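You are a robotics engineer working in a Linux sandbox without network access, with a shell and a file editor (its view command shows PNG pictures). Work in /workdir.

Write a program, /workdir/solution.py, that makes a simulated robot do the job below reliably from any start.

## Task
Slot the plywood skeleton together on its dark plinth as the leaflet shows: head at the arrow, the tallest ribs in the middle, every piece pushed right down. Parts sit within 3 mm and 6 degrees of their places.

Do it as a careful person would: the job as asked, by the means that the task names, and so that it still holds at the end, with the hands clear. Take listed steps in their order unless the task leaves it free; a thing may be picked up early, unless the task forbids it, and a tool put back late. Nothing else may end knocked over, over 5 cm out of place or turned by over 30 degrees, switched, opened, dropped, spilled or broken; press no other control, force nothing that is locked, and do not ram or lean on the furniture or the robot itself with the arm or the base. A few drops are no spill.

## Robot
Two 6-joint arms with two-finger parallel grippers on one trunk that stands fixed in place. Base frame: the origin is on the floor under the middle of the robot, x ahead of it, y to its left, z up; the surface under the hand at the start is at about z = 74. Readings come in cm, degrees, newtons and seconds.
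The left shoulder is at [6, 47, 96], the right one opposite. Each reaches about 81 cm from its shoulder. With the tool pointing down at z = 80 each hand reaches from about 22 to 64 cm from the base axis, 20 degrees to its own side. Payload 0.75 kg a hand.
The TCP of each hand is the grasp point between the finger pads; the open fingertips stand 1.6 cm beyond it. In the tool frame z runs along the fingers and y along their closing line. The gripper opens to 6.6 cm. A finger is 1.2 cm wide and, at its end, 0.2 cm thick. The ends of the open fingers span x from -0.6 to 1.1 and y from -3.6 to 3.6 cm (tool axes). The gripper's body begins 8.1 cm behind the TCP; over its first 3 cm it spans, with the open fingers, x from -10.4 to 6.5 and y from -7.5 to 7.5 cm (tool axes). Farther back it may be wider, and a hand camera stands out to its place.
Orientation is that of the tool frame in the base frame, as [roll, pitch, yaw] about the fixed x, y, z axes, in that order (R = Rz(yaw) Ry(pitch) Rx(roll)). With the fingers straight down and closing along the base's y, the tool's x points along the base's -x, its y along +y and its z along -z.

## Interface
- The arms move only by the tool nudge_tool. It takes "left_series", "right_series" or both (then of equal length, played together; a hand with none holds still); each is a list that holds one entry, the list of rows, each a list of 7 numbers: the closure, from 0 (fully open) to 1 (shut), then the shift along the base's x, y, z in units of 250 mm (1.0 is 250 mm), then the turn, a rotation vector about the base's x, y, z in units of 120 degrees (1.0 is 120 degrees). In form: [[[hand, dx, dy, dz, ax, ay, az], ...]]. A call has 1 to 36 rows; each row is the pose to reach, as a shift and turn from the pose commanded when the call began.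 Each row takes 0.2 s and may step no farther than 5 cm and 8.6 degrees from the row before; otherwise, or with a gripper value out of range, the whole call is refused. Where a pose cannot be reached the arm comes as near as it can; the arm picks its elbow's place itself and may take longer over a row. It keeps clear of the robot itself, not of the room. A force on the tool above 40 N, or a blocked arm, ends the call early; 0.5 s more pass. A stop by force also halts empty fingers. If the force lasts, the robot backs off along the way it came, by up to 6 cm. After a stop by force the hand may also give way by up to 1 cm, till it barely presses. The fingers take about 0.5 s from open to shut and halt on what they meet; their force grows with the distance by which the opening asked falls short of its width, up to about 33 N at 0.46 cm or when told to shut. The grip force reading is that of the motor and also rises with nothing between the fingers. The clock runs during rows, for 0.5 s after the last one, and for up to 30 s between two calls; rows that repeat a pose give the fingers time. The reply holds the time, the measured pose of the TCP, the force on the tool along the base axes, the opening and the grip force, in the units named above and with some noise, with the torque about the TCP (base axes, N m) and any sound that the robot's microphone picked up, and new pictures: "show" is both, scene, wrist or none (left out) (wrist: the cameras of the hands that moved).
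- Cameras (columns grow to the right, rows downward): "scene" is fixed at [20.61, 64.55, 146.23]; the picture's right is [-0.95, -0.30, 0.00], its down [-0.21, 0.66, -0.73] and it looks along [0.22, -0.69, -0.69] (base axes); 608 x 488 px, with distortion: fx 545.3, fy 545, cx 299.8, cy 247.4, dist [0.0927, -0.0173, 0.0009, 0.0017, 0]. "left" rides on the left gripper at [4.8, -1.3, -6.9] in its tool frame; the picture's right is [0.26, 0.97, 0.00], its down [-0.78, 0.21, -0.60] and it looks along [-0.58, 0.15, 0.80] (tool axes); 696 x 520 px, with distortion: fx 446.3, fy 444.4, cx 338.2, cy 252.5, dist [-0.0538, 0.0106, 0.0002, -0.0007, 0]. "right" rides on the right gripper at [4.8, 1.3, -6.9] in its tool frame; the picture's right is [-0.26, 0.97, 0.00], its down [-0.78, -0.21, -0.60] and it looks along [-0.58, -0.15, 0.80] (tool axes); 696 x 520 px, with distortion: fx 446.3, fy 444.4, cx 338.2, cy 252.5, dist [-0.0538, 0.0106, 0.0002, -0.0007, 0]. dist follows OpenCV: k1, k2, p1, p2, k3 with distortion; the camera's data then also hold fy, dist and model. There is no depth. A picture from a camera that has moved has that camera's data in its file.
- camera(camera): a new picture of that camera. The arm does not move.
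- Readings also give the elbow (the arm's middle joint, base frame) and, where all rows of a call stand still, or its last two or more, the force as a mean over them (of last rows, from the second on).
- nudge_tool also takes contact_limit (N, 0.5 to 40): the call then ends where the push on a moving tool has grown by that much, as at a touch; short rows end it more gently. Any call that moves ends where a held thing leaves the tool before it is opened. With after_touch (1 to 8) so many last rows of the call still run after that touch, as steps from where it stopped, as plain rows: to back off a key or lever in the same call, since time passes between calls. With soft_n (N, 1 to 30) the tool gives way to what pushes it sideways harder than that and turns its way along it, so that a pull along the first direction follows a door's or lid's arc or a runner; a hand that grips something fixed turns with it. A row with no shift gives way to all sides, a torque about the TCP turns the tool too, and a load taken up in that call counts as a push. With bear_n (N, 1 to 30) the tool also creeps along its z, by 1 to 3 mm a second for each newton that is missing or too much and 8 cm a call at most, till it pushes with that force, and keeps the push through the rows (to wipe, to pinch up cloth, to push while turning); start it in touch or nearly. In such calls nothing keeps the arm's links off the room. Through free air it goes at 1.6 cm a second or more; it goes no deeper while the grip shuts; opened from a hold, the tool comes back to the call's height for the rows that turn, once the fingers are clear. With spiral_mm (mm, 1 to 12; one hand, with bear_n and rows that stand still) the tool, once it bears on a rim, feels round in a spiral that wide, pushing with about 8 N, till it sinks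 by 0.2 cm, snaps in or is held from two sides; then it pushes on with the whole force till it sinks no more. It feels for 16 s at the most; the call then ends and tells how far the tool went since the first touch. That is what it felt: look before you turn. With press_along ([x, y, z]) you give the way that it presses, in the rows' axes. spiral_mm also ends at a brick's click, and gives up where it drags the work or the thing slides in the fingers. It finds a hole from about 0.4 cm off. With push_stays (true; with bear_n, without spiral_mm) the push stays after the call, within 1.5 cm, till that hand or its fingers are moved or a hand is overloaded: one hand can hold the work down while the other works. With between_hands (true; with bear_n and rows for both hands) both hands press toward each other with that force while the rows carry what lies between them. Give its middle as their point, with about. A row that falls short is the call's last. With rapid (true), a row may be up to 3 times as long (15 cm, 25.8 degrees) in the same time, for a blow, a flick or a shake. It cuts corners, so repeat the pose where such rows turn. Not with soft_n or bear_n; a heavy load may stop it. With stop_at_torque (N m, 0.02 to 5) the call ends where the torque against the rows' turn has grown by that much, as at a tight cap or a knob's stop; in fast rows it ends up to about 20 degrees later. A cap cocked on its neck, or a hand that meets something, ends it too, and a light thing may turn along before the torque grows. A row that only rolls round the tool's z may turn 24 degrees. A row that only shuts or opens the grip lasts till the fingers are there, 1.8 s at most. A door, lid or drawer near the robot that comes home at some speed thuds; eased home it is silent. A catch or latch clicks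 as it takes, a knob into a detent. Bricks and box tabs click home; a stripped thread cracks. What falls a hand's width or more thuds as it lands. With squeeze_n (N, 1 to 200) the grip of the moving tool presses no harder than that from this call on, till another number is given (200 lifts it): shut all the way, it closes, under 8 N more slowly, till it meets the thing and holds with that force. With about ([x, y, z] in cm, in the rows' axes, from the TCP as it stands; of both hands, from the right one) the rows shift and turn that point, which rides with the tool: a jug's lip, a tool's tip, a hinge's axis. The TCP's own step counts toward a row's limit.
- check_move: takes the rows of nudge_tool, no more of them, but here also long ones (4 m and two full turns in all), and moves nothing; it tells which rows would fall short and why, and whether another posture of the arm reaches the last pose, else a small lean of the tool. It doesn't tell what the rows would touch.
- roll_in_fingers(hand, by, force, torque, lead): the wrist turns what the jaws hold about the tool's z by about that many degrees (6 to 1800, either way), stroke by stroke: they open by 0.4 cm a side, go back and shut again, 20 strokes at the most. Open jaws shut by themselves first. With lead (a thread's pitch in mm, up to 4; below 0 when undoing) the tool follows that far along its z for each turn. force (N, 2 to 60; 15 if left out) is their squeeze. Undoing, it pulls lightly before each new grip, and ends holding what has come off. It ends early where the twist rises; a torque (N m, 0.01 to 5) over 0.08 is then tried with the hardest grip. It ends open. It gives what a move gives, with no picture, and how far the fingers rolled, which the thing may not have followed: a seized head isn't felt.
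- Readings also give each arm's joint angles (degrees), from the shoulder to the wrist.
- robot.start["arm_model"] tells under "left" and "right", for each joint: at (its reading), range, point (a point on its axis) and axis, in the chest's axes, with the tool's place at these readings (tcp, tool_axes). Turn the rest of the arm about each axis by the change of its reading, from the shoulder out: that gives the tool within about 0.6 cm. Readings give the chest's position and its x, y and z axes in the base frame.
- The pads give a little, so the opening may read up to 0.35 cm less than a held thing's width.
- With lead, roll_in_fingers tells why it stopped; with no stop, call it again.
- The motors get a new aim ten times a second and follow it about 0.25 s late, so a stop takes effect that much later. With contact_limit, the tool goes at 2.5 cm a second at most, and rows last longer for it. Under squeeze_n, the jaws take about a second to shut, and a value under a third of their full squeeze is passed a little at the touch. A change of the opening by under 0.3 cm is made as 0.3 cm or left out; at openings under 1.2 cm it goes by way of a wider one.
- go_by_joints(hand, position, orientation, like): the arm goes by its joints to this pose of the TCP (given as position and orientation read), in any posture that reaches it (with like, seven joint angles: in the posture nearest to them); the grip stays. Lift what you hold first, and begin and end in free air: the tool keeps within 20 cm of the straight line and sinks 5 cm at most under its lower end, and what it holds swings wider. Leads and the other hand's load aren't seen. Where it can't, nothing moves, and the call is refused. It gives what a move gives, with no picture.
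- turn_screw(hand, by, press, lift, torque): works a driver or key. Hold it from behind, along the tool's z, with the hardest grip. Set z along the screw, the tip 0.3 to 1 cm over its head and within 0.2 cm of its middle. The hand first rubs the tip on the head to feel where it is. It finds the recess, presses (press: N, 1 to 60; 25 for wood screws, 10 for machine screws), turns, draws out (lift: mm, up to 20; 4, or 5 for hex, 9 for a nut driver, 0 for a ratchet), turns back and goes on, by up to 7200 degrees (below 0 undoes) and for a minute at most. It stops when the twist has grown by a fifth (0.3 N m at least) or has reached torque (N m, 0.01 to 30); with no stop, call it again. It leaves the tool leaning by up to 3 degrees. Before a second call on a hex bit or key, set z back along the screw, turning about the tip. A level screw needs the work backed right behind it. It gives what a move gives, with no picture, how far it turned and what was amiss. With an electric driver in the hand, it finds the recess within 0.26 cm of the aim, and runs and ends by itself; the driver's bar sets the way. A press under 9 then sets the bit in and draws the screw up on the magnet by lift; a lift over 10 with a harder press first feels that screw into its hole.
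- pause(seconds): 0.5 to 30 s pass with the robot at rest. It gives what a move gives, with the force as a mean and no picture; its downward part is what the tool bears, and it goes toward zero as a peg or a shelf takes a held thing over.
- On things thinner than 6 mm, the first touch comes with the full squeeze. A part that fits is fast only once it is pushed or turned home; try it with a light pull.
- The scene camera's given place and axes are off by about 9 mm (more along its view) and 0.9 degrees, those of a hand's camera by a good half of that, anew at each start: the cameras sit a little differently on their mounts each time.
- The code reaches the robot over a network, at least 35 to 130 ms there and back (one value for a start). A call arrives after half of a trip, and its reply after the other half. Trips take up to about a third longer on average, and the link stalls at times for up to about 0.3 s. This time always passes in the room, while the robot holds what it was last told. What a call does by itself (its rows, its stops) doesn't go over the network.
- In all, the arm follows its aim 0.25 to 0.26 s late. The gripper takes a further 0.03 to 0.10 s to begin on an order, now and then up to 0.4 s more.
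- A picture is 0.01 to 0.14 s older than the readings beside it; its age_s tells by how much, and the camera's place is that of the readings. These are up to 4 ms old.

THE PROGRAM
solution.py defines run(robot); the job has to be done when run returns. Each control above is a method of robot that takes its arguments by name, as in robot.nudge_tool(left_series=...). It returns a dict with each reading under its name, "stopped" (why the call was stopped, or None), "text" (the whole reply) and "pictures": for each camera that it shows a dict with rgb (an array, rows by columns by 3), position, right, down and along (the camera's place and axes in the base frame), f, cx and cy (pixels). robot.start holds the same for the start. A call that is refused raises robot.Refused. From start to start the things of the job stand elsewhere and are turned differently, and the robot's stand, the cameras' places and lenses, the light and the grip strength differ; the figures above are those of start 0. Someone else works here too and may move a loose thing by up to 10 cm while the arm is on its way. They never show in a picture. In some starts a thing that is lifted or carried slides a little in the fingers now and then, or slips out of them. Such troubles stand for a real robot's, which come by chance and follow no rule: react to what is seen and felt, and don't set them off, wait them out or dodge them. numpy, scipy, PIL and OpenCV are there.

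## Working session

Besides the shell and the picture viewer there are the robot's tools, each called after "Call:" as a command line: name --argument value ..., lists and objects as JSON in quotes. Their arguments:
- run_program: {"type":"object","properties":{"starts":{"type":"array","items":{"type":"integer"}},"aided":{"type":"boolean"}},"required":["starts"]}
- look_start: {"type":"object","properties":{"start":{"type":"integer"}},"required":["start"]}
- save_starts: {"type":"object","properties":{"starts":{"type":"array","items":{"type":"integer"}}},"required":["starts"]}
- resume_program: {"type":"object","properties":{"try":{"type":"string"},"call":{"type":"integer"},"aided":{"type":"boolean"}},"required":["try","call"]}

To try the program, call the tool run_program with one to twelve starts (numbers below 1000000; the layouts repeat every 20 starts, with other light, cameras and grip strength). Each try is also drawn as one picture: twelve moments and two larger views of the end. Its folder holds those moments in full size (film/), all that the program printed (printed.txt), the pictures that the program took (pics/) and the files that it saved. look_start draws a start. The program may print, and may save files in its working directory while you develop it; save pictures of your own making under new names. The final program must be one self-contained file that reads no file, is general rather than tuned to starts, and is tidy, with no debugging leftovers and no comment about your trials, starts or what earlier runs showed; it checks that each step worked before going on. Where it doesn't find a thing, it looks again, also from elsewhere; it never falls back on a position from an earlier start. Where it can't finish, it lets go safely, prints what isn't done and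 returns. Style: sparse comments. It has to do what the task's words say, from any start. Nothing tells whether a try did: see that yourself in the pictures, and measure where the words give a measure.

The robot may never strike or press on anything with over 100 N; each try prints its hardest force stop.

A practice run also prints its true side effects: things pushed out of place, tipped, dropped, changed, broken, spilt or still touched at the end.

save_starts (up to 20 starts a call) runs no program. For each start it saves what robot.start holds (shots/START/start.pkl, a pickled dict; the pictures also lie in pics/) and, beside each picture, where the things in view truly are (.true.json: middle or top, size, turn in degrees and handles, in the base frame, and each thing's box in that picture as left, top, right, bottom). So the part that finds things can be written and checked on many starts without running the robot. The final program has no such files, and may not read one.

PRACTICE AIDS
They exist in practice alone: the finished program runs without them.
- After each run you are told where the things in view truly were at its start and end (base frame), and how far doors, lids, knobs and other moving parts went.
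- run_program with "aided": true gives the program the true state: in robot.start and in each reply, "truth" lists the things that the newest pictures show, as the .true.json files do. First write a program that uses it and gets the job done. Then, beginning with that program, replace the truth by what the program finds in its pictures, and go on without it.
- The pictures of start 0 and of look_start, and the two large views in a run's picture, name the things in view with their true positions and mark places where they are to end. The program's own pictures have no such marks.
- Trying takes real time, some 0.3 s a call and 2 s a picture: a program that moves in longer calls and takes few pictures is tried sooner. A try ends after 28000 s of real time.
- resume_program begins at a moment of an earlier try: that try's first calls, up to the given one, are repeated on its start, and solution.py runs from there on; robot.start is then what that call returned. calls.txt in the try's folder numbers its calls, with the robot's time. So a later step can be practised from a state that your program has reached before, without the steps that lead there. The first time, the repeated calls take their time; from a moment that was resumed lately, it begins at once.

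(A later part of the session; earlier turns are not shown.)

```bash
cd /workdir && cat src/a_geo.py src/b_shapes.py src/c_view.py
```

```text
"""Slots the plywood skeleton together on its plinth.

One Kalman filter holds the arms' calibration and the pose of every thing; it is fed by
fitting the things' edges to the hand cameras' pictures. Lengths are in cm, angles in degrees.
"""
import itertools

import cv2
import numpy as np
from scipy.ndimage import map_coordinates
from scipy.optimize import linear_sum_assignment
from scipy.spatial import ConvexHull, cKDTree
from scipy.spatial.transform import Rotation

RAD = np.pi / 180
norm = np.linalg.norm


class Trouble(Exception):
    """A step did not work."""


# ---------------------------------------------------------------- poses

def rot(v):
    return cv2.Rodrigues(np.array(v, float) * RAD)[0]


def rotvec(R):
    return Rotation.from_matrix(R).as_rotvec() / RAD


def pose(p=(0, 0, 0), R=None):
    T = np.eye(4)
    T[:3, 3] = p
    if R is not None:
        T[:3, :3] = R
    return T


def shift(x=0.0, y=0.0, z=0.0):
    return pose((x, y, z))


def turn(x=0.0, y=0.0, z=0.0):
    return pose(R=rot((x, y, z)))


def inv(T):
    return pose(-T[:3, :3].T @ T[:3, 3], T[:3, :3].T)


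def about(point, T):
    return pose(point) @ T @ inv(pose(point))


def raised(T, height):
    return shift(z=height) @ T


def apply(T, points):
    return np.asarray(points) @ T[:3, :3].T + T[:3, 3]


def twist(d):
    return pose(d[:3], rot(d[3:]))


def untwist(T):
    return np.r_[T[:3, 3], rotvec(T[:3, :3])]


def offset(A, B):
    """Shift and turn from A to B along the base's axes."""
    return np.r_[B[:3, 3] - A[:3, 3], rotvec(B[:3, :3] @ A[:3, :3].T)]


def moved(T, d):
    return pose(T[:3, 3] + d[:3], rot(d[3:]) @ T[:3, :3])


def adjoint(T):
    R, A = T[:3, :3], np.zeros((6, 6))
    A[:3, :3] = A[3:, 3:] = R
    A[:3, 3:] = np.cross(T[:3, 3], R.T).T * RAD
    return A


def heading(T):
    return np.arctan2(T[1, 0], T[0, 0]) / RAD


def ramp(x, zero, one):
    return np.clip((x - zero) / (one - zero), 0, 1)


# ---------------------------------------------------------------- shapes

PLY, GROOVE = 0.6, 0.73
FLAT, UPRIGHT, ACROSS = (0, 1, 2), (0, 2, 1), (1, 2, 0)


class Shape:
    """Faces to draw, edges to fit, slabs to keep clear of and points to test."""

    def __init__(self, colour):
        self.colour = colour
        self.faces, self.slabs = [], []
        self.edges, self.points = np.zeros((0, 4, 3)), np.zeros((0, 3))

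    def edge(self, a, b, n1, n2):
        self.edges = np.r_[self.edges, [[a, b, n1, n2]]]
        return self

    def prism(self, outline, low, high, axes):
        outline, M = np.array(outline, float), np.eye(3)[list(axes)]
        A, B = (np.c_[outline, np.full(len(outline), h)] @ M for h in (low, high))
        d = np.roll(outline, -1, 0) - outline
        N = np.c_[d[:, 1], -d[:, 0], 0 * d[:, 0]] @ M / norm(d, axis=1)[:, None]
        N *= np.sign(cv2.contourArea(outline.astype(np.float32), True))
        self.faces += [(A, -M[2]), (B, M[2])]
        self.slabs.append((outline, low, high, M))
        for i, j in zip(range(len(A)), np.roll(range(len(A)), -1)):
            self.faces.append((np.array([A[i], A[j], B[j], B[i]]), N[i]))
            self.edge(A[i], A[j], N[i], -M[2]).edge(B[i], B[j], N[i], M[2])
            if N[i] @ N[i - 1] < 0.9:
                self.edge(A[i], B[i], N[i], N[i - 1])
            line = np.linspace(A[i] + B[i], A[j] + B[j], int(norm(d[i]) / 0.9) + 1, endpoint=False)
            self.points = np.r_[self.points, line / 2]
        return self

    def mark(self, outline, height, axes, side=1):
        M = np.eye(3)[list(axes)]
        A = np.c_[np.array(outline, float), np.full(len(outline), height)] @ M
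        self.faces.append((A + side * 0.004 * M[2], side * M[2]))
        for a, b in zip(A, np.roll(A, -1, 0)):
            self.edge(a, b, side * M[2], side * M[2])
        return self

    def hull(self, corners, spacing):
        corners = np.array(corners, float)
        hull = ConvexHull(corners)
        rims, insides = [corners], []
        for simplex, plane in zip(hull.simplices, hull.equations):
            a, b, c = corners[simplex]
            self.faces.append((corners[simplex], plane[:3]))
            rims += [np.linspace(p, q, 25) for p, q in ((a, b), (b, c), (c, a))]
            insides += [np.linspace(p, c, 25) for p in np.linspace(a, b, 25)]
        points = np.vstack(rims + insides)
        self.points = np.r_[self.points, points[np.unique(np.round(points / spacing), axis=0, return_index=True)[1]]]
        return self

    def distance(self, points, within):
        """Least signed distance of the points, counted up to `within`."""
        least = within
        for outline, low, high, M in self.slabs:
            P = points @ M.T
            P = P[((P > np.r_[outline.min(0), low] - within) & (P < np.r_[outline.max(0), high] + within)).all(1)]
            if len(P):
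                d, r = np.roll(outline, -1, 0) - outline, P[:, None, :2] - outline
                t = np.clip((r * d).sum(2) / (d * d).sum(1), 0, 1)
                flat = norm(r - t[..., None] * d, axis=2).min(1)
                left = (d[:, 0] * r[..., 1] - d[:, 1] * r[..., 0]) * d[:, 1] > 0
                crossed = ((r[..., 1] >= 0) != (r[..., 1] >= d[:, 1])) & left
                flat[crossed.sum(1) % 2 == 1] *= -1
                deep = np.maximum(low - P[:, 2], P[:, 2] - high)
                least = min(least, np.where((flat > 0) & (deep > 0), np.hypot(flat, deep), np.maximum(flat, deep)).min())
        return least


def rectangle(x, y, width, depth):
    return [(x + a * width / 2, y + b * depth / 2) for a, b in ((-1, -1), (1, -1), (1, 1), (-1, 1))]


def box(x, y, z):
    return list(itertools.product(x, y, z))


def plate(outline):
    shape = Shape('wood').prism(outline, -PLY / 2, PLY / 2, UPRIGHT)
    shape.outline = np.array(outline, float)
    shape.height = shape.outline[:, 1].max()
    return shape


def mirrored(half):
    return plate(half + [(-x, z) for x, z in reversed(half)])


def notch(x, floor, first, second, way):
    rise = 0.22 * np.sign(first - floor)
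    return [(x - way * 0.49, first), (x - way * 0.315, first - rise), (x - way * 0.315, floor),
            (x + way * 0.315, floor), (x + way * 0.315, second - rise), (x + way * 0.49, second)]


def rib(height):
    return mirrored([(0.315, 3.6), (0.315, 2.2), (0.6, 1.8), (1.3, 2.2), (1.8, 1.6), (1.9, 0), (2.4, 0), (2.8, 1.8),
                     (2.6, 3.6), (1.6, 5), (0.75, 5.6), (0.65, height - 0.4), (0.35, height)])


def backbone():
    outline = [(-15.2, 4.6), (-15.4, 3.2), (-12.6, 2.2), (-10.6, 0)] + notch(-9, 1, 0, 0, 1) + notch(9, 1, 0, 0, 1)
    outline += [(10.4, 0), (17.6, -0.9), (17.8, -0.3)]
    outline += notch(14, 0.7, 1.55, 1.97, -1) + notch(11.6, 1.7, 2.52, 3.02, -1) + [(9.8, 3.6)]
    for x in range(7, -8, -2):
        outline += notch(x, 2.6, 3.6, 3.6, -1)
    return plate(outline + [(-10.4, 3.6), (-12, 4.6)] + notch(-13.4, 3.6, 4.6, 4.6, -1))


def skull():
    shape = plate([(-3.7, 0), (-0.55, 0), (-0.315, 0.3), (-0.315, 1.4), (0.315, 1.4), (0.315, 0.3), (0.55, 0), (1.4, 0),
                   (2.1, 1.2), (1.8, 2.8), (0.4, 3.6), (-1.5, 3.5), (-3.4, 2.8), (-4.4, 2.1), (-4.4, 1.4), (-3.8, 1),
                   (-3.5, 1.5), (-3.1, 1.1), (-2.8, 1.5), (-1.8, 1.1), (-3.8, 0.5)])
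    eye = [(-0.8 + 0.4 * np.cos(a), 2.5 + 0.4 * np.sin(a)) for a in np.arange(10) * np.pi / 5]
    return shape.mark(eye, PLY / 2, UPRIGHT).mark(eye, -PLY / 2, UPRIGHT, -1)


def plinth():
    shape = Shape('brown').prism(rectangle(0, 0, 22.4, 10.8), 0, 1.4, FLAT)
    shape.edges = shape.edges[shape.edges[:, :2, 2].min(1) > 1]  # a dark band makes the lower edges unreliable
    for x, y in itertools.product((-9, 9), (-3.4, 3.4)):
        shape.mark(rectangle(x, y, 0.64, 1.42), 1.4, FLAT)
    return shape.mark(ARROW, 1.4, FLAT)


def grooved(length, width, top, floor, grooves):
    outline = [(-width / 2, top), (-width / 2, 0), (width / 2, 0), (width / 2, top)]
    for y in grooves[::-1]:
        outline += [(y + GROOVE / 2, top), (y + GROOVE / 2, floor), (y - GROOVE / 2, floor), (y - GROOVE / 2, top)]
    shape = Shape('grey').prism(outline, -length / 2, length / 2, ACROSS)
    shape.length, shape.width, shape.top, shape.floor, shape.grooves = length, width, top, floor, grooves
    return shape


def rack(count):
    return grooved(9.6, count * 3.6 - 0.4, 1.35, 0.5, (np.arange(count) - (count - 1) / 2) * 3.6)


def holder():
    return grooved(14, 4, 2.3, 1.2, [0])


def leaflet():
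    return Shape('white').prism([(0, 0), (20, 0), (17, 29.5)], -21, 21, UPRIGHT)


def trunk():
    shape = Shape('black').prism(rectangle(0, 0, 36, 120), 60, 85.3, FLAT)
    return shape.prism(rectangle(6, 47, 17, 19), 85, 100, FLAT).prism(rectangle(6, -47, 17, 19), 85, 100, FLAT)


def finger(side):
    """In the hand's frame: its origin lies between the fingertips and its z runs along the fingers."""
    def section(back, x0, x1, y0, y1):
        return box((x0, x1), (side * y0, side * y1), [-back])

    middle = section(5, -2.4, 1.55, 0.5, 2.35)
    shape = Shape('black').hull(section(0, -0.47, 0.5, 0, 0.2) + middle, 0.6)
    shape.hull(middle + section(6.5, -3.3, 2.3, 0.6, 2.9) + section(9.6, -3.4, 2, 0.7, 2.9), 1.2)
    shape.rim = np.array([[(0.512, 0.203, -0.02), (1.113, 1.487, -3.02)], [(0.462, 0, 0.005), (-0.469, -0.013, -0.015)],
                          [(-0.469, -0.013, -0.015), (-1.922, 0.387, -4.02)]]) * (1, side, 1)
    return shape


def palm(side):
    shape = Shape('black').hull(box((-3.9, 2.1), (-7.5, 7.5), (-13, -9.4)), 1.5)
    shape.hull(box((-3.2, 2), (-2.2, 2.2), (-23, -13)), 2).hull(box((-10.8, -3), (-2.6, 2.6), (-16, -11)), 2)
    lens = box(np.linspace(4, 6.2, 4), np.linspace(-0.2, -2.5, 4) * side, np.linspace(-10.4, -8, 3))
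    shape.points = np.r_[shape.points, lens]
    return shape


TRUNK = trunk()
ARROW = [(-7.4, -4), (-5.15, -4.92), (-5.15, -3.08)]
RIBS = {'tallest rib': 12.4, 'tall rib': 10.6, 'short rib': 8.8, 'shortest rib': 7.0}
SHAPES = {name: rib(height) for name, height in RIBS.items()}
SHAPES.update({
    'pair of legs': mirrored([(1.2, 3.8), (2.4, 2.8), (2.7, 0.9), (2.7, 0.2), (2.85, 0), (3.95, 0), (4.1, 0.2),
                              (4.1, 0.9), (4.7, 0.9), (4.5, 1.5), (4, 1.9), (3.9, 3.7), (3, 5.3), (1.6, 6.1),
                              (1.4, 7.1), (0.5, 7.1), (0.315, 6.8), (0.315, 5.5)]),
    'tail bone': mirrored([(0.315, 1.5), (0.315, 0.4), (0.6, 0), (1.3, 0), (2.1, 1.3), (0.65, 2.9), (0.4, 4.1)]),
    'neck crosspiece': mirrored([(0.315, 1.4), (0.315, 0.3), (0.55, 0), (2, 0), (2.5, 0.8), (2.5, 2.8), (1.87, 2.8),
                                 (1.715, 2.6), (1.715, 1.8), (1.085, 1.8), (1.085, 2.6), (0.93, 2.8)]),
    'skull half': skull(),
    'backbone': backbone()})
SYMMETRIC = set(SHAPES) - {'backbone', 'skull half'}


# ---------------------------------------------------------------- pictures

class View:
    """A picture without distortion, with its colour classes and edges."""

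    def __init__(self, picture):
        self.focal, self.centre = np.array([picture['f'], picture['fy']]), np.array([picture['cx'], picture['cy']])
        self.size = np.array(picture['rgb'].shape[1::-1])
        K = np.r_[np.c_[np.diag(self.focal), self.centre], [[0, 0, 1]]]
        self.rays = np.linalg.inv(K)
        maps = cv2.initUndistortRectifyMap(K, np.array(picture['dist'], float), None, K, tuple(self.size), cv2.CV_32FC1)
        self.rgb = cv2.remap(picture['rgb'], *maps, cv2.INTER_CUBIC, borderMode=cv2.BORDER_REPLICATE)
        self.image = cv2.GaussianBlur(self.rgb.astype(np.float32), (0, 0), 0.7)
        soft = cv2.GaussianBlur(self.image, (0, 0), 0.8)
        r, g, b = cv2.split(np.log(soft + 2))
        red, yellow, value = r - g, g - b, soft.max(2)
        self.colours = {
            'wood': ramp(yellow, 0.26, 0.36) * ramp(red, -0.04, 0.06) * ramp(red, 0.48, 0.38) * ramp(value, 14, 26),
            'brown': ramp(red, 0.1, 0.17) * ramp(yellow - red, 0.18, 0.08) * ramp(value, 14, 26),
            'grey': ramp(abs(red), 0.17, 0.1) * ramp(abs(yellow), 0.24, 0.16) * ramp(value, 140, 110),
            'black': ramp(value, 60, 40),
            'white': ramp(abs(red), 0.2, 0.14) * ramp(value, 120, 150)}
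        self.colours = {name: shade.astype(np.float16) for name, shade in self.colours.items()}
        self.levels = {}

    def pixels(self, C):
        return C[..., :2] / np.maximum(C[..., 2:], 0.3) * self.focal + self.centre

    def at(self, array, u):
        x, y = np.moveaxis(np.clip(np.round(u), 0, self.size - 1).astype(int), -1, 0)
        return array[y, x].astype(np.float32) if array.dtype == np.float16 else array[y, x]

    def inside(self, u, margin=5):
        return ((u > margin) & (u < self.size - 1 - margin)).all(-1)

    def render(self, items):
        """Draws (shape, pose in the camera) pairs into maps of nearness, face and item."""
        self.near = np.zeros(self.size[::-1], np.float32)
        self.face = np.zeros(self.size[::-1], np.int16)
        owners = [-1]
        for item, (shape, M) in enumerate(items):
            eye = inv(M)[:3, 3]
            for corners, normal in shape.faces:
                distance = normal @ (corners[0] - eye)
                if distance < -1e-3 and self.fill(apply(M, corners), M[:3, :3] @ normal / distance, len(owners)):
                    owners.append(item)
        self.item = np.array(owners, np.int8)[self.face]

    def fill(self, C, plane, number):
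        if C[:, 2].min() < 1:
            kept = []
            for a, b in zip(C, np.roll(C, -1, 0)):
                kept += [a] if a[2] >= 1 else []
                kept += [a + (b - a) * (1 - a[2]) / (b[2] - a[2])] if (a[2] >= 1) != (b[2] >= 1) else []
            if not kept:
                return False
            C = np.array(kept)
        u = self.pixels(C)
        (x0, y0), (x1, y1) = np.maximum(u.min(0), 0).astype(int), np.minimum(u.max(0) + 2, self.size).astype(int)
        if x1 <= x0 or y1 <= y0:
            return False
        mask = np.zeros((y1 - y0, x1 - x0), np.uint8)
        cv2.fillPoly(mask, [np.round((u - (x0, y0)) * 16).astype(np.int32)], 1, shift=4)
        a = (plane @ self.rays).astype(np.float32)
        near = a[0] * np.arange(x0, x1, dtype=np.float32) + (a[1] * np.arange(y0, y1, dtype=np.float32)[:, None] + a[2])
        near = np.minimum(near, np.float32(1 / C[:, 2].min()))
        mask = (mask > 0) & (near > self.near[y0:y1, x0:x1])
        np.copyto(self.near[y0:y1, x0:x1], near, where=mask)
        np.copyto(self.face[y0:y1, x0:x1], number, where=mask)
        return True

    def samples(self, shape, M, item, step=4, real=True):
        """Points on the drawn item's visible edges, with the edges' normals in the picture, pointing off it."""
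        E, eye = shape.edges, inv(M)[:3, 3]
        facing = (((eye - E[:, 0])[:, None] * E[:, 2:]).sum(2) > 0).any(1)
        ends = apply(M, E[:, :2])
        length = norm(np.diff(self.pixels(ends), axis=1)[:, 0], axis=1)
        count = np.where(facing, np.clip(length / step, 1, 90), 0).astype(int)
        e = np.repeat(np.arange(len(E)), count)
        t = (np.arange(count.sum()) - np.repeat(np.cumsum(count) - count, count) + 0.5) / count[e]
        along = E[e, 1] - E[e, 0]
        P = E[e, 0] + t[:, None] * along
        C = apply(M, P)
        u = self.pixels(C)
        tangent = self.pixels(C + 1e-3 * along @ M[:3, :3].T) - u
        N = tangent[:, ::-1] * (-1, 1) / (norm(tangent, axis=1)[:, None] + 1e-12)
        N[self.at(self.item, u - 2 * N) != item] *= -1
        far, inner, outer, beyond = (self.at(self.face, u + k * N) for k in (-3.2, -1.6, 1.6, 3.2))
        seen = np.min([self.at(self.near, u + k * N) for k in (-1, 0, 1)], 0) * (C[:, 2] - 0.25) < 1
        seen &= self.at(self.near, u + 3.2 * N) * (C[:, 2] - 1.5) < 1
        seen &= (C[:, 2] > 2) & self.inside(u) & (length[e] * np.minimum(t, 1 - t) > 1.8)
        seen &= (inner != outer) & (far == inner) & (outer == beyond) & (self.at(self.item, u - 2 * N) == item)
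        if shape.colour != 'wood' and real:
            seen &= np.max([self.at(self.colours['wood'], u + k * N) for k in (-2, 2)], 0) < 0.6
        bare = self.at(self.item, u + 2 * N) != item
        return P[seen], N[seen], bare[seen]

    def motion(self, P, M):
        """Pixels of the points, and how they move with a twist of the thing."""
        C = apply(M, P)
        G = np.zeros((len(P), 2, 3))
        G[:, 0, 0], G[:, 1, 1], G[:, :, 2] = 1, 1, -C[:, :2] / C[:, 2:]
        G = G * self.focal[:, None] / C[:, 2, None, None] @ M[:3, :3]
        return self.pixels(C), np.concatenate([G, np.cross(P[:, None], G) * RAD], 2)

    def edges(self, u, N, reach):
        """Offset along N of the nearest clear edge, and its weight."""
        k = np.arange(-reach - 2, reach + 3)
        profile = 0
        for aside in (-1, 0, 1):
            X = ((u + aside * N[:, ::-1] * (1, -1))[:, None] + k[:, None] * N[:, None]).astype(np.float32)
            profile = profile + cv2.remap(self.image, X[..., 0], X[..., 1], cv2.INTER_LINEAR,
                                          borderMode=cv2.BORDER_REPLICATE) / 3
        slope = norm(profile[:, 2:] - profile[:, :-2], axis=2) / 2
        middle, k = slope[:, 1:-1], k[2:-2]
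        peaks = np.where((middle >= slope[:, :-2]) & (middle >= slope[:, 2:]), np.minimum(middle, 8), 0)
        best = (peaks * np.exp(-(k / reach) ** 2)).argmax(1)
        a, b, c = (slope[np.arange(len(u)), best + i] for i in range(3))
        found = k[best] + np.clip(0.5 * (a - c) / np.minimum(a - 2 * b + c, -1e-6), -0.6, 0.6)
        return found, ramp(b, 1.5, 5) * (peaks.max(1) > 0)

    def level(self, scale):
        """Edge strength in eight directions, in cells of `scale` pixels."""
        if scale not in self.levels:
            if scale == 1:
                root = 8 * np.sqrt(cv2.GaussianBlur(self.image, (0, 0), 0.8) + 8)
                gx, gy = cv2.Sobel(root, -1, 1, 0) / 8, cv2.Sobel(root, -1, 0, 1) / 8
                xx, xy, yy = ((a * b).sum(2) for a, b in ((gx, gx), (gx, gy), (gy, gy)))
                maps = []
                for a in np.arange(8) * np.pi / 8:
                    c, s = np.float32(np.cos(a)), np.float32(np.sin(a))
                    across = np.maximum(c * c * xx + 2 * c * s * xy + s * s * yy, 0)
                    strength = np.maximum(np.sqrt(across) - 1.5 * np.sqrt(np.maximum(xx + yy - across, 0)) - 0.3, 0)
                    maps.append(strength / (strength + 1.5))
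            else:
                maps = [cv2.dilate(np.float32(m), np.ones((3, 3)))[::2, ::2] for m in self.level(scale // 2)]
                maps = [cv2.blur(m, (3, 3)) for m in maps]
            self.levels[scale] = np.array(maps, np.float16)
        return self.levels[scale]

    def search(self, colour, P, N, bare, M, spread):
        """The twist within the spread (a covariance) that lays the edge points best on edges of that colour."""
        random = np.random.default_rng(0)
        pick = random.permutation(len(P))[:220]
        N, bare = N[pick], bare[pick]
        u, G = self.motion(P[pick], M)
        root = np.linalg.cholesky(spread)
        G = (G @ root).astype(np.float32)
        way = np.round(np.arctan2(N[:, 1], N[:, 0]) / np.pi * 8).astype(int) % 8
        elite, width = np.zeros((1, 6)), 1.3
        blur = np.sqrt((G ** 2).sum((1, 2)).mean())
        while blur * width > 0.7:
            scale = int(2 ** np.clip(np.round(np.log2(blur * width / 5)), 0, 3))
            z = np.r_[elite, elite[np.arange(700) % len(elite)] + width * random.standard_normal((700, 6))]
            v = u + (z @ G.reshape(-1, 6).T).reshape(len(z), -1, 2)
            x, y = np.moveaxis(np.clip(np.round(v), 0, self.size - 1).astype(int) // scale, -1, 0)
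            within, without = (self.at(self.colours[colour], v + k * N) for k in (-1.5 - scale, 1.5 + scale))
            score = self.level(scale)[way, y, x] * (0.25 + 0.75 * within) + 0.3 * bare * (within - without)
            score = (score * self.inside(v, 0)).mean(1) - 0.003 * (z ** 2).sum(1)
            elite, width = z[np.argsort(-score)[:14]], width * 0.55
        return root @ elite[0]

    def plan(self, array, camera, x, y, z):
        """The array's values at the base frame's points, and where they show past the robot."""
        C = apply(inv(camera), np.stack(np.broadcast_arrays(x, y, z), -1))
        u = self.pixels(C)
        return self.at(array, u), self.inside(u) & (C[..., 2] > 3) & self.at(self.free, u)
```

```bash
cd /workdir && cat src/d_world.py src/e_arm.py
```

```text
# ---------------------------------------------------------------- what is known

class Body:
    """A thing whose pose is known, relative to its parent, up to a twist in the filter's state."""

    def __init__(self, world, name, shape=None):
        self.world, self.name, self.shape = world, name, shape
        self.slot = world.allot(np.zeros(6))
        self.parent, self.base = None, np.eye(4)

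    def local(self):
        return self.base @ twist(self.world.x[self.slot])

    def pose(self):
        return self.parent.pose() @ self.local() if self.parent else self.local()

    def jacobian(self):
        J = self.parent.jacobian() if self.parent else np.zeros((6, len(self.world.x)))
        J[:, self.slot] += adjoint(self.pose())
        return J

    def attach(self, parent, local, sigma, frame=np.eye(4)):
        world = self.world
        self.parent, self.base = parent, local
        world.x[self.slot] = world.P[self.slot] = world.P[:, self.slot] = 0
        self.loosen(sigma, frame)
        return self

    def loosen(self, sigma, frame=np.eye(4)):
        A = adjoint(frame) * sigma
        self.world.P[self.slot, self.slot] += A @ A.T

    def offset(self, forebear):
        return np.eye(4) if self is forebear else self.parent.offset(forebear) @ self.local()

    def root(self):
        return self.parent.root() if isinstance(self.parent, Body) and self.parent.shape else self

    def family(self):
        return [self] + [kin for body in self.world.bodies if body.parent is self for kin in body.family()]


def without_swell(G, weight, bare):
    """The weighted rows, less what a blur that swells or shrinks the outline could explain."""
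    rim = weight * bare
    return G * weight[:, None] - np.outer(rim, rim @ G) / (rim.sum() + 1 / 0.2 ** 2)


class World:
    def __init__(self, robot):
        self.robot, self.reply = robot, robot.start
        self.x, self.P = np.zeros(0), np.zeros((0, 0))
        self.table = Body(self, 'table').attach(None, shift(z=74), (0, 0, 0.5, 0.05, 0.05, 0))
        self.arms = [Arm(self, 'left'), Arm(self, 'right')]
        self.bodies = []

    def allot(self, sigma):
        n = len(self.x)
        self.x, self.P = np.r_[self.x, 0 * sigma], np.pad(self.P, (0, len(sigma)))
        self.P[n:, n:] = np.diag(np.square(sigma))
        return slice(n, len(self.x))

    def add(self, name, shape):
        self.bodies.append(Body(self, name, shape))
        return self.bodies[-1]

    def known(self):
        return [body for body in self.bodies if body.parent and body.root().parent]

    def other(self, arm):
        return self.arms[arm is self.arms[0]]

    def snapshot(self):
        return self.x.copy(), self.P.copy(), [(body.parent, body.base) for body in self.bodies]

    def restore(self, snapshot):
        self.x, self.P = snapshot[0].copy(), snapshot[1].copy()
        for body, link in zip(self.bodies, snapshot[2]):
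            body.parent, body.base = link

    def read(self, reply):
        self.reply = reply
        for arm in self.arms:
            arm.read(reply)

    def look(self, arm, picture=None):
        view = View(picture or self.robot.camera(camera=arm.side)['pictures'][arm.side])
        view.arm, view.reply, arm.view = arm, self.reply, view
        arm.mount_found = arm.mount_found or self.find_mount(view)
        self.draw(view, [])
        view.free = cv2.erode(np.uint8(view.item < 0), np.ones((13, 13))) > 0
        return view

    def draw(self, view, bodies):
        to_camera = inv(view.arm.camera.pose())
        items = [(body.shape, body.pose()) for body in bodies]
        items += view.arm.pieces() + self.other(view.arm).pieces()
        view.render([(shape, to_camera @ T) for shape, T in items])

    def relative(self, body, other):
        """How the state moves the body against the other one, along the body's axes."""
        return adjoint(inv(body.pose())) @ (body.jacobian() - other.jacobian())

    def observe(self, view, bodies, least=0.5):
        """Fits the bodies one after another; gives for each the share of its edges that were found."""
        scene, drawn, shares = self.known(), None, {}

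        def samples(body):
            nonlocal drawn
            to_camera = inv(view.arm.camera.pose())
            marks = np.array([apply(to_camera @ b.pose(), b.shape.points[::9]).mean(0) for b in scene])
            marks = np.r_[view.pixels(marks) * (marks[:, 2:] > 3), view.pixels(apply(to_camera @ body.pose(), body.shape.points))]
            if drawn is None or abs(marks[:len(scene)] - drawn[0]).max() > 1.2 or \
                    (drawn[2] is body and abs(marks[len(scene):] - drawn[1])[view.inside(drawn[1])].max(initial=0) > 1.2):
                self.draw(view, scene)
                drawn = marks[:len(scene)], marks[len(scene):], body
            elif drawn[2] is not body:
                drawn = drawn[0], marks[len(scene):], body
            return view.samples(body.shape, to_camera @ body.pose(), scene.index(body))

        for body in bodies:
            shares[body] = self.track(view, body, body.shape.colour, samples, least)
        return shares

    def evidence(self, view, body, shape, local=np.eye(4)):
        """How many more of the shape's edge points show than are missing, if it stood there in the body's place."""
        to_camera = inv(view.arm.camera.pose())
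        items = [(shape, body.pose() @ local)] + [(b.shape, b.pose()) for b in self.known() if b is not body]
        items = [(shape, to_camera @ T) for shape, T in items + view.arm.pieces() + self.other(view.arm).pieces()]
        view.render(items)
        P, N, _ = view.samples(*items[0], 0)
        if not len(P):
            return 0
        found, weight = view.edges(view.pixels(apply(items[0][1], P)), N, 2)
        return np.where((abs(found) < 1.2) & (weight > 0.3), 1, -1).sum()

    def track(self, view, body, colour, samples, least):
        """One update of the filter. Gives None if too little shows, and 0 if it does not fit."""
        camera, start = view.arm.camera, self.x.copy()
        P, N, bare = samples(body)
        if len(P) < 14:
            return None
        H = self.relative(body, camera)
        spread = H @ self.P @ H.T + 1e-8 * np.eye(6)
        guess = view.search(colour, P, N, bare, inv(camera.pose()) @ body.pose(), spread)
        self.x = start + self.P @ H.T @ np.linalg.solve(spread, guess)
        wide = norm(view.motion(P, inv(camera.pose()) @ body.pose())[1] @ guess, axis=1).max() > 8
        for reach in (8, 5, 3, 2) if wide else (4, 2):
            P, N, bare = samples(body)
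            if len(P) < 14:
                self.x = start
                return None
            u, G = view.motion(P, inv(camera.pose()) @ body.pose())
            G = (G * N[..., None]).sum(1)
            found, weight = view.edges(u, N, reach)
            if colour in ('wood', 'black'):
                weight = weight * view.at(view.colours[colour], u + (found[:, None] - 2.5) * N)
            H = self.relative(body, camera)
            spread, done, step = H @ self.P @ H.T, H @ (self.x - start), np.zeros(6)
            for width in np.geomspace(reach * 0.7, max(0.6, reach / 5), 5):
                w = weight / (1 + ((found - G @ step) / width) ** 2) ** 2 / 0.3 ** 2 / max(1, len(P) / 40)
                weighted = without_swell(G, w, bare).T
                information = weighted @ G
                gain = np.linalg.inv(np.eye(6) + information @ spread)
                pull = gain @ (weighted @ found + information @ done)
                step = spread @ pull - done
            self.x = start + self.P @ H.T @ pull
        share = np.mean((abs(found - G @ step) < 0.9) & (weight > 0.3))
        surprise = pull @ spread @ pull
        if share < min(least + 0.008 * surprise, 0.9) or surprise > 40:
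            self.x = start
            return 0.0
        self.P -= self.P @ H.T @ gain @ information @ H @ self.P
        self.P = (self.P + self.P.T) / 2
        return share

    def find_mount(self, view):
        """Finds the camera's place on its hand from the outline of the fingers."""
        arm = view.arm

        def samples(_):
            M, P, N = inv(arm.camera.local()), [], []
            for side, shape in zip((1, -1), arm.fingers):
                apart = np.array([0, side * arm.gap / 2, 0])
                middle = view.pixels(apply(M, apart + (-0.1, 0.3 * side, -1.2)))
                for (a, b), count in zip(shape.rim + apart, (30, 8, 30)):
                    ua, ub = view.pixels(apply(M, [a, b]))
                    normal = (ub - ua)[::-1] * (1, -1) / norm(ub - ua)
                    P += list(np.linspace(a, b, count + 4)[2:-2])
                    N += [normal * np.sign(normal @ (ua - middle))] * count
            P, N = np.array(P), np.array(N)
            shown = view.inside(view.pixels(apply(M, P)), 8)
            return P[shown], N[shown], np.ones(shown.sum(), bool)

        return self.track(view, arm, 'black', samples, 0.45)


# ---------------------------------------------------------------- arms

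JOINTS = [0, 1, 3, 4, 5, 6]
TIPS = shift(0.39, 0, 1.52)
DOWN = turn(y=180)
WRIST = (-0.39, 0, -21.5)
OPEN, EMPTY, LONGEST = 6.6, 0.2, 59.3
WANDER = np.array([0.07, 0.07, 0.07, 0.17, 0.17, 0.17])
AIM = np.array([0.05, 0.05, 0.12, 0.15, 0.15, 0.05])
IN_HAND = np.array([0.15, 0.05, 0.15, 1.5, 2.5, 1.8])


class Arm:
    """Poses are those of the hand's frame (between the fingertips), as the filter believes them."""

    def __init__(self, world, side):
        self.world, self.side, self.sign = world, side, 1 if side == 'left' else -1
        start = world.robot.start
        model, chest = start['arm_model'][side], np.array(start['chest position'])
        self.zero, self.range = np.array(model['at'])[JOINTS], np.array(model['range'])[JOINTS]
        self.pivots, axes = np.array(model['point'])[JOINTS] + chest, np.array(model['axis'])[JOINTS]
        self.axes = axes / norm(axes, axis=1)[:, None]
        self.tool = pose(model['tcp'] + chest, Rotation.from_matrix(np.transpose(model['tool_axes'])).as_matrix())
        self.errors = world.allot(np.array([2, 2, 2, 2, 2, 2, 0, 1, 1.5, 1.5, 1.5, 0.0]))
        self.wander = world.allot(WANDER)
        self.q, self.opening, self.mount_found = self.zero, OPEN, False
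        self.read(start)
        self.home, self.aim, self.aim_doubt = self.q, self.q + 0.75 * self.friction(self.q)[0], np.diag(AIM ** 2)
        picture = start['pictures'][side]
        given = pose(picture['position'], np.c_[picture['right'], picture['down'], picture['along']])
        mount = inv(self.reading @ TIPS) @ given
        mount = pose((4.4, -1.26 * self.sign, -8.435), Rotation.from_matrix(mount[:3, :3]).as_matrix())
        self.camera = Body(world, 'camera').attach(self, mount, (0.4, 0.4, 0.65, 0.4, 0.4, 0.4))
        self.fingers, self.palm = [finger(1), finger(-1)], palm(self.sign)

    def chain(self, q):
        """The tool's pose, and each joint's axis and a point on it."""
        R, t, axes, pivots = np.eye(3), np.zeros(3), [], []
        for axis, pivot, angle in zip(self.axes, self.pivots, q - self.zero):
            axes.append(R @ axis)
            pivots.append(R @ pivot + t)
            step = rot(axis * angle)
            t, R = t + R @ (pivot - step @ pivot), R @ step
        return pose(t, R) @ self.tool, np.array(axes), np.array(pivots)

    @staticmethod
    def levers(axes, pivots, point):
        return (axes[:, 0] * (point[1] - pivots[:, 1]) - axes[:, 1] * (point[0] - pivots[:, 0])) / 40

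    def hand(self, q):
        T, axes, pivots = self.chain(q)
        errors, levers = self.world.x[self.errors], self.levers(axes, pivots, T[:3, 3])
        T, axes, pivots = self.chain(q + errors[:6] - errors[6:] * levers)
        return T @ TIPS @ twist(self.world.x[self.wander]), axes, pivots, levers

    def pose(self):
        key = self.q.tobytes() + self.world.x[self.errors.start:self.wander.stop].tobytes()
        if key != getattr(self, 'key', None):
            self.key, self.posed = key, self.hand(self.q)
        return self.posed[0].copy()

    def jacobian(self):
        J = np.zeros((6, len(self.world.x)))
        J[:, self.wander] = adjoint(self.pose())
        _, axes, pivots, levers = self.posed
        screws = np.c_[np.cross(pivots, axes) * RAD, axes].T
        J[:, self.errors] = np.c_[screws, -screws * levers]
        return J

    def pieces(self, T=None, gap=None):
        T, gap = self.pose() if T is None else T, self.gap if gap is None else gap
        return [(self.palm, T)] + [(shape, T @ shift(y=side * gap / 2)) for side, shape in zip((1, -1), self.fingers)]

    def load(self):
        return next((body for body in self.world.bodies if body.parent is self), None)

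    def hold(self, part, local):
        part.attach(self, local, IN_HAND, inv(local))

    def cloud(self, gap=None, loaded=True):
        """Points on the hand and on what it holds, in the hand's frame."""
        items = self.pieces(np.eye(4), gap) + [(body.shape, body.local()) for body in [self.load()] if body and loaded]
        return np.vstack([apply(T, shape.points) for shape, T in items])

    def links(self, q):
        pivots = self.hand(q)[2]
        return np.r_[np.linspace(pivots[1], pivots[2], 10), np.linspace(pivots[2], pivots[4], 12)]

    def stretch(self, T):
        return norm(apply(T, WRIST) - self.pivots[1])

    def reach(self, T, margin=1.0):
        """Joint angles that reach the pose with something to spare, or None."""
        if not 22 < self.stretch(T) < LONGEST + 2.5:
            return None
        q, miss = self.solve(T, self.home)
        shoulder, wrist = self.chain(q)[2][[1, 4]]
        spare = min((q - self.range[:, 0]).min(), (self.range[:, 1] - q).min(), q[4] - 12, wrist[0] - 1,
                    4 + 4 * (LONGEST - norm(wrist - shoulder)))
        return q if miss < 0.1 and spare > 4 * margin else None

    def solve(self, goal, q, model=None):
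        """Joint angles for the pose, starting from q, and by how much they miss it."""
        weights = np.array([1, 1, 1, 0.35, 0.35, 0.35])
        for _ in range(40):
            T, axes, pivots = (model or self.hand)(q)[:3]
            miss = offset(T, goal) * weights
            J = np.c_[np.cross(axes, T[:3, 3] - pivots) * RAD, axes].T * weights[:, None]
            step = np.linalg.solve(J.T @ J + 2e-4 * np.eye(6), J.T @ miss)
            q, before = np.clip(q + step / max(1, abs(step).max() / 20), *self.range.T), q
            if abs(q - before).max() < 0.01:
                break
        return q, norm(miss)

    def read(self, reply):
        turned = Rotation.from_euler('xyz', reply[self.side + '_orientation'], degrees=True)
        self.reading = pose(reply[self.side + '_position'], turned.as_matrix())
        self.gap = reply[self.side + '_finger_gap']
        self.force = np.array(reply[self.side + '_contact_force'])
        q = self.solve(self.reading, np.array(reply[self.side + '_joint angles'])[JOINTS], self.chain)[0]
        world, kept = self.world, np.exp(-(norm(q - self.q) + 0.2) / 40)
        world.x[self.wander] *= kept
        world.P[self.wander] *= kept
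        world.P[:, self.wander] *= kept
        world.P[self.wander, self.wander] += np.diag((1 - kept ** 2) * WANDER ** 2)
        self.q = q

    def friction(self, q):
        """The aim that holds each joint against its weight, and the further aim that sets it moving."""
        T, axes, pivots = self.chain(q)
        lever = self.levers(axes, pivots, 0.6 * T[:3, 3] + 0.4 * pivots[4])
        return lever * (0, 1.15, 0.45, 1.3, 0.7, 0), (0.16, 0.3, 0.35, 0.1, 0.2, 0.19) + abs(lever) * (0, 0.68, 0.1, 0.45, 0.3, 0)

    def aim_for(self, q, ways):
        weight, slack = self.friction(q)
        return q + weight + ways * slack

    def learn_aim(self, ways):
        """Rows are steps from a commanded pose that no reading tells; a free move sharpens the guess of it."""
        T, axes, pivots = self.chain(self.q)
        joints = np.linalg.pinv(np.c_[np.cross(axes, T[:3, 3] - pivots) * RAD, axes @ T[:3, :3]].T)
        H = joints * abs(ways)[:, None]
        gain = self.aim_doubt @ H.T @ np.linalg.inv(H @ self.aim_doubt @ H.T + 0.3 ** 2 * np.eye(6))
        self.aim = self.aim - joints @ gain @ np.clip(self.aim - self.aim_for(self.q, ways), -2, 2)
        self.aim_doubt = self.aim_doubt - gain @ H @ self.aim_doubt

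    def play(self, aims, **options):
        """Sends joint aims as rows."""
        poses, before = [], self.chain(self.aim)[0]
        for aim in aims:
            T = self.chain(aim)[0]
            d = offset(before, T)
            count = int(max(norm(d[:3]) / 4.8, norm(d[3:]) / 8.3)) + 1
            poses += [moved(before, d * (i + 1) / count) for i in range(count)]
            before = T
        before = self.chain(self.aim)[0]
        for part in np.array_split(poses, (len(poses) + 35) // 36):
            rows = [[1 - self.opening / OPEN, *(offset(before, T) / np.repeat((25, 120), 3)).tolist()] for T in part]
            try:
                reply = self.world.robot.nudge_tool(**{self.side + '_series': [rows]}, **options)
            except self.world.robot.Refused as refusal:
                raise Trouble(f'a move of the {self.side} arm was refused: {refusal}')
            self.world.read(reply)
            before = part[-1]
            if reply['stopped']:
                for arm in self.world.arms:
                    arm.aim, arm.aim_doubt = arm.q, np.diag(AIM ** 2)
                raise Trouble(f'the {self.side} arm was {reply["stopped"]}')
            if 'out of reach' in reply['text']:
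                self.aim, self.aim_doubt = self.aim_for(self.q, 0), np.diag((8 * AIM) ** 2)
                raise Trouble(f'the {self.side} arm fell short')
        self.aim = aims[-1]
        if (part := self.load()) and self.gap < EMPTY:
            part.parent = None
            raise Trouble(f'the {part.name} slipped out of the fingers')

    def glide(self, path):
        """Moves through close joint angles, taking up each joint's slack where it turns round."""
        start = before = mark = self.q
        ways, aims = np.zeros(6), []
        for q in path:
            going = abs(q - mark) > 0.045
            turned = going & (np.sign(q - mark) != ways)
            ways, mark = np.where(going, np.sign(q - mark), ways), np.where(going, q, mark)
            if not aims and len(path) > 1 and turned[1:3].any():
                aims.append(self.aim_for(before, 0.8 * ways))
            aims.append(self.aim_for(q, ways))
            before = q
        self.play(aims + aims[-1:] * int(norm(before - start) > 4))
        return ways

    def follow(self, poses):
        path = [self.q]
        for T in poses:
            path.append(self.solve(T, path[-1])[0])
        self.glide(path[1:])

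    def move(self, goal, step=1.0):
        here = self.pose()
        d = offset(here, goal)
        count = max(int(max(norm(d[:3]), norm(d[3:]) / 3) / step + 0.99), 1)
        self.follow([moved(here, d * (i + 1) / count) for i in range(count)])

    def miss(self, goal, point=(0, 0, 0)):
        return norm(offset(self.pose() @ pose(point), goal @ pose(point)) * (1, 1, 0.4, 0.06, 0.06, 0.06))

    def settle(self, goal, within, point=(0, 0, 0), tries=5):
        """Moves until that point of the hand is within the distance of its goal."""
        for _ in range(tries):
            if self.miss(goal, point) < within:
                break
            self.move(goal)

    def jaws(self, opening, squeeze=200):
        """As the fingers open from a hold, the arm stops pushing."""
        aim = self.aim_for(self.q, 0) if opening and not self.opening else self.aim
        self.opening = float(np.clip(opening, 0, OPEN))
        self.play([aim] * 2, squeeze_n=squeeze)

    def open(self):
        if self.gap < OPEN - 0.5:
            self.jaws(OPEN)


def hand_at(p, yaw, tilt):
    """Fingers down, then tilted to point toward the heading `yaw`; the camera trails on the near side."""
    return pose(p) @ turn(z=yaw) @ turn(y=-tilt) @ DOWN
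```

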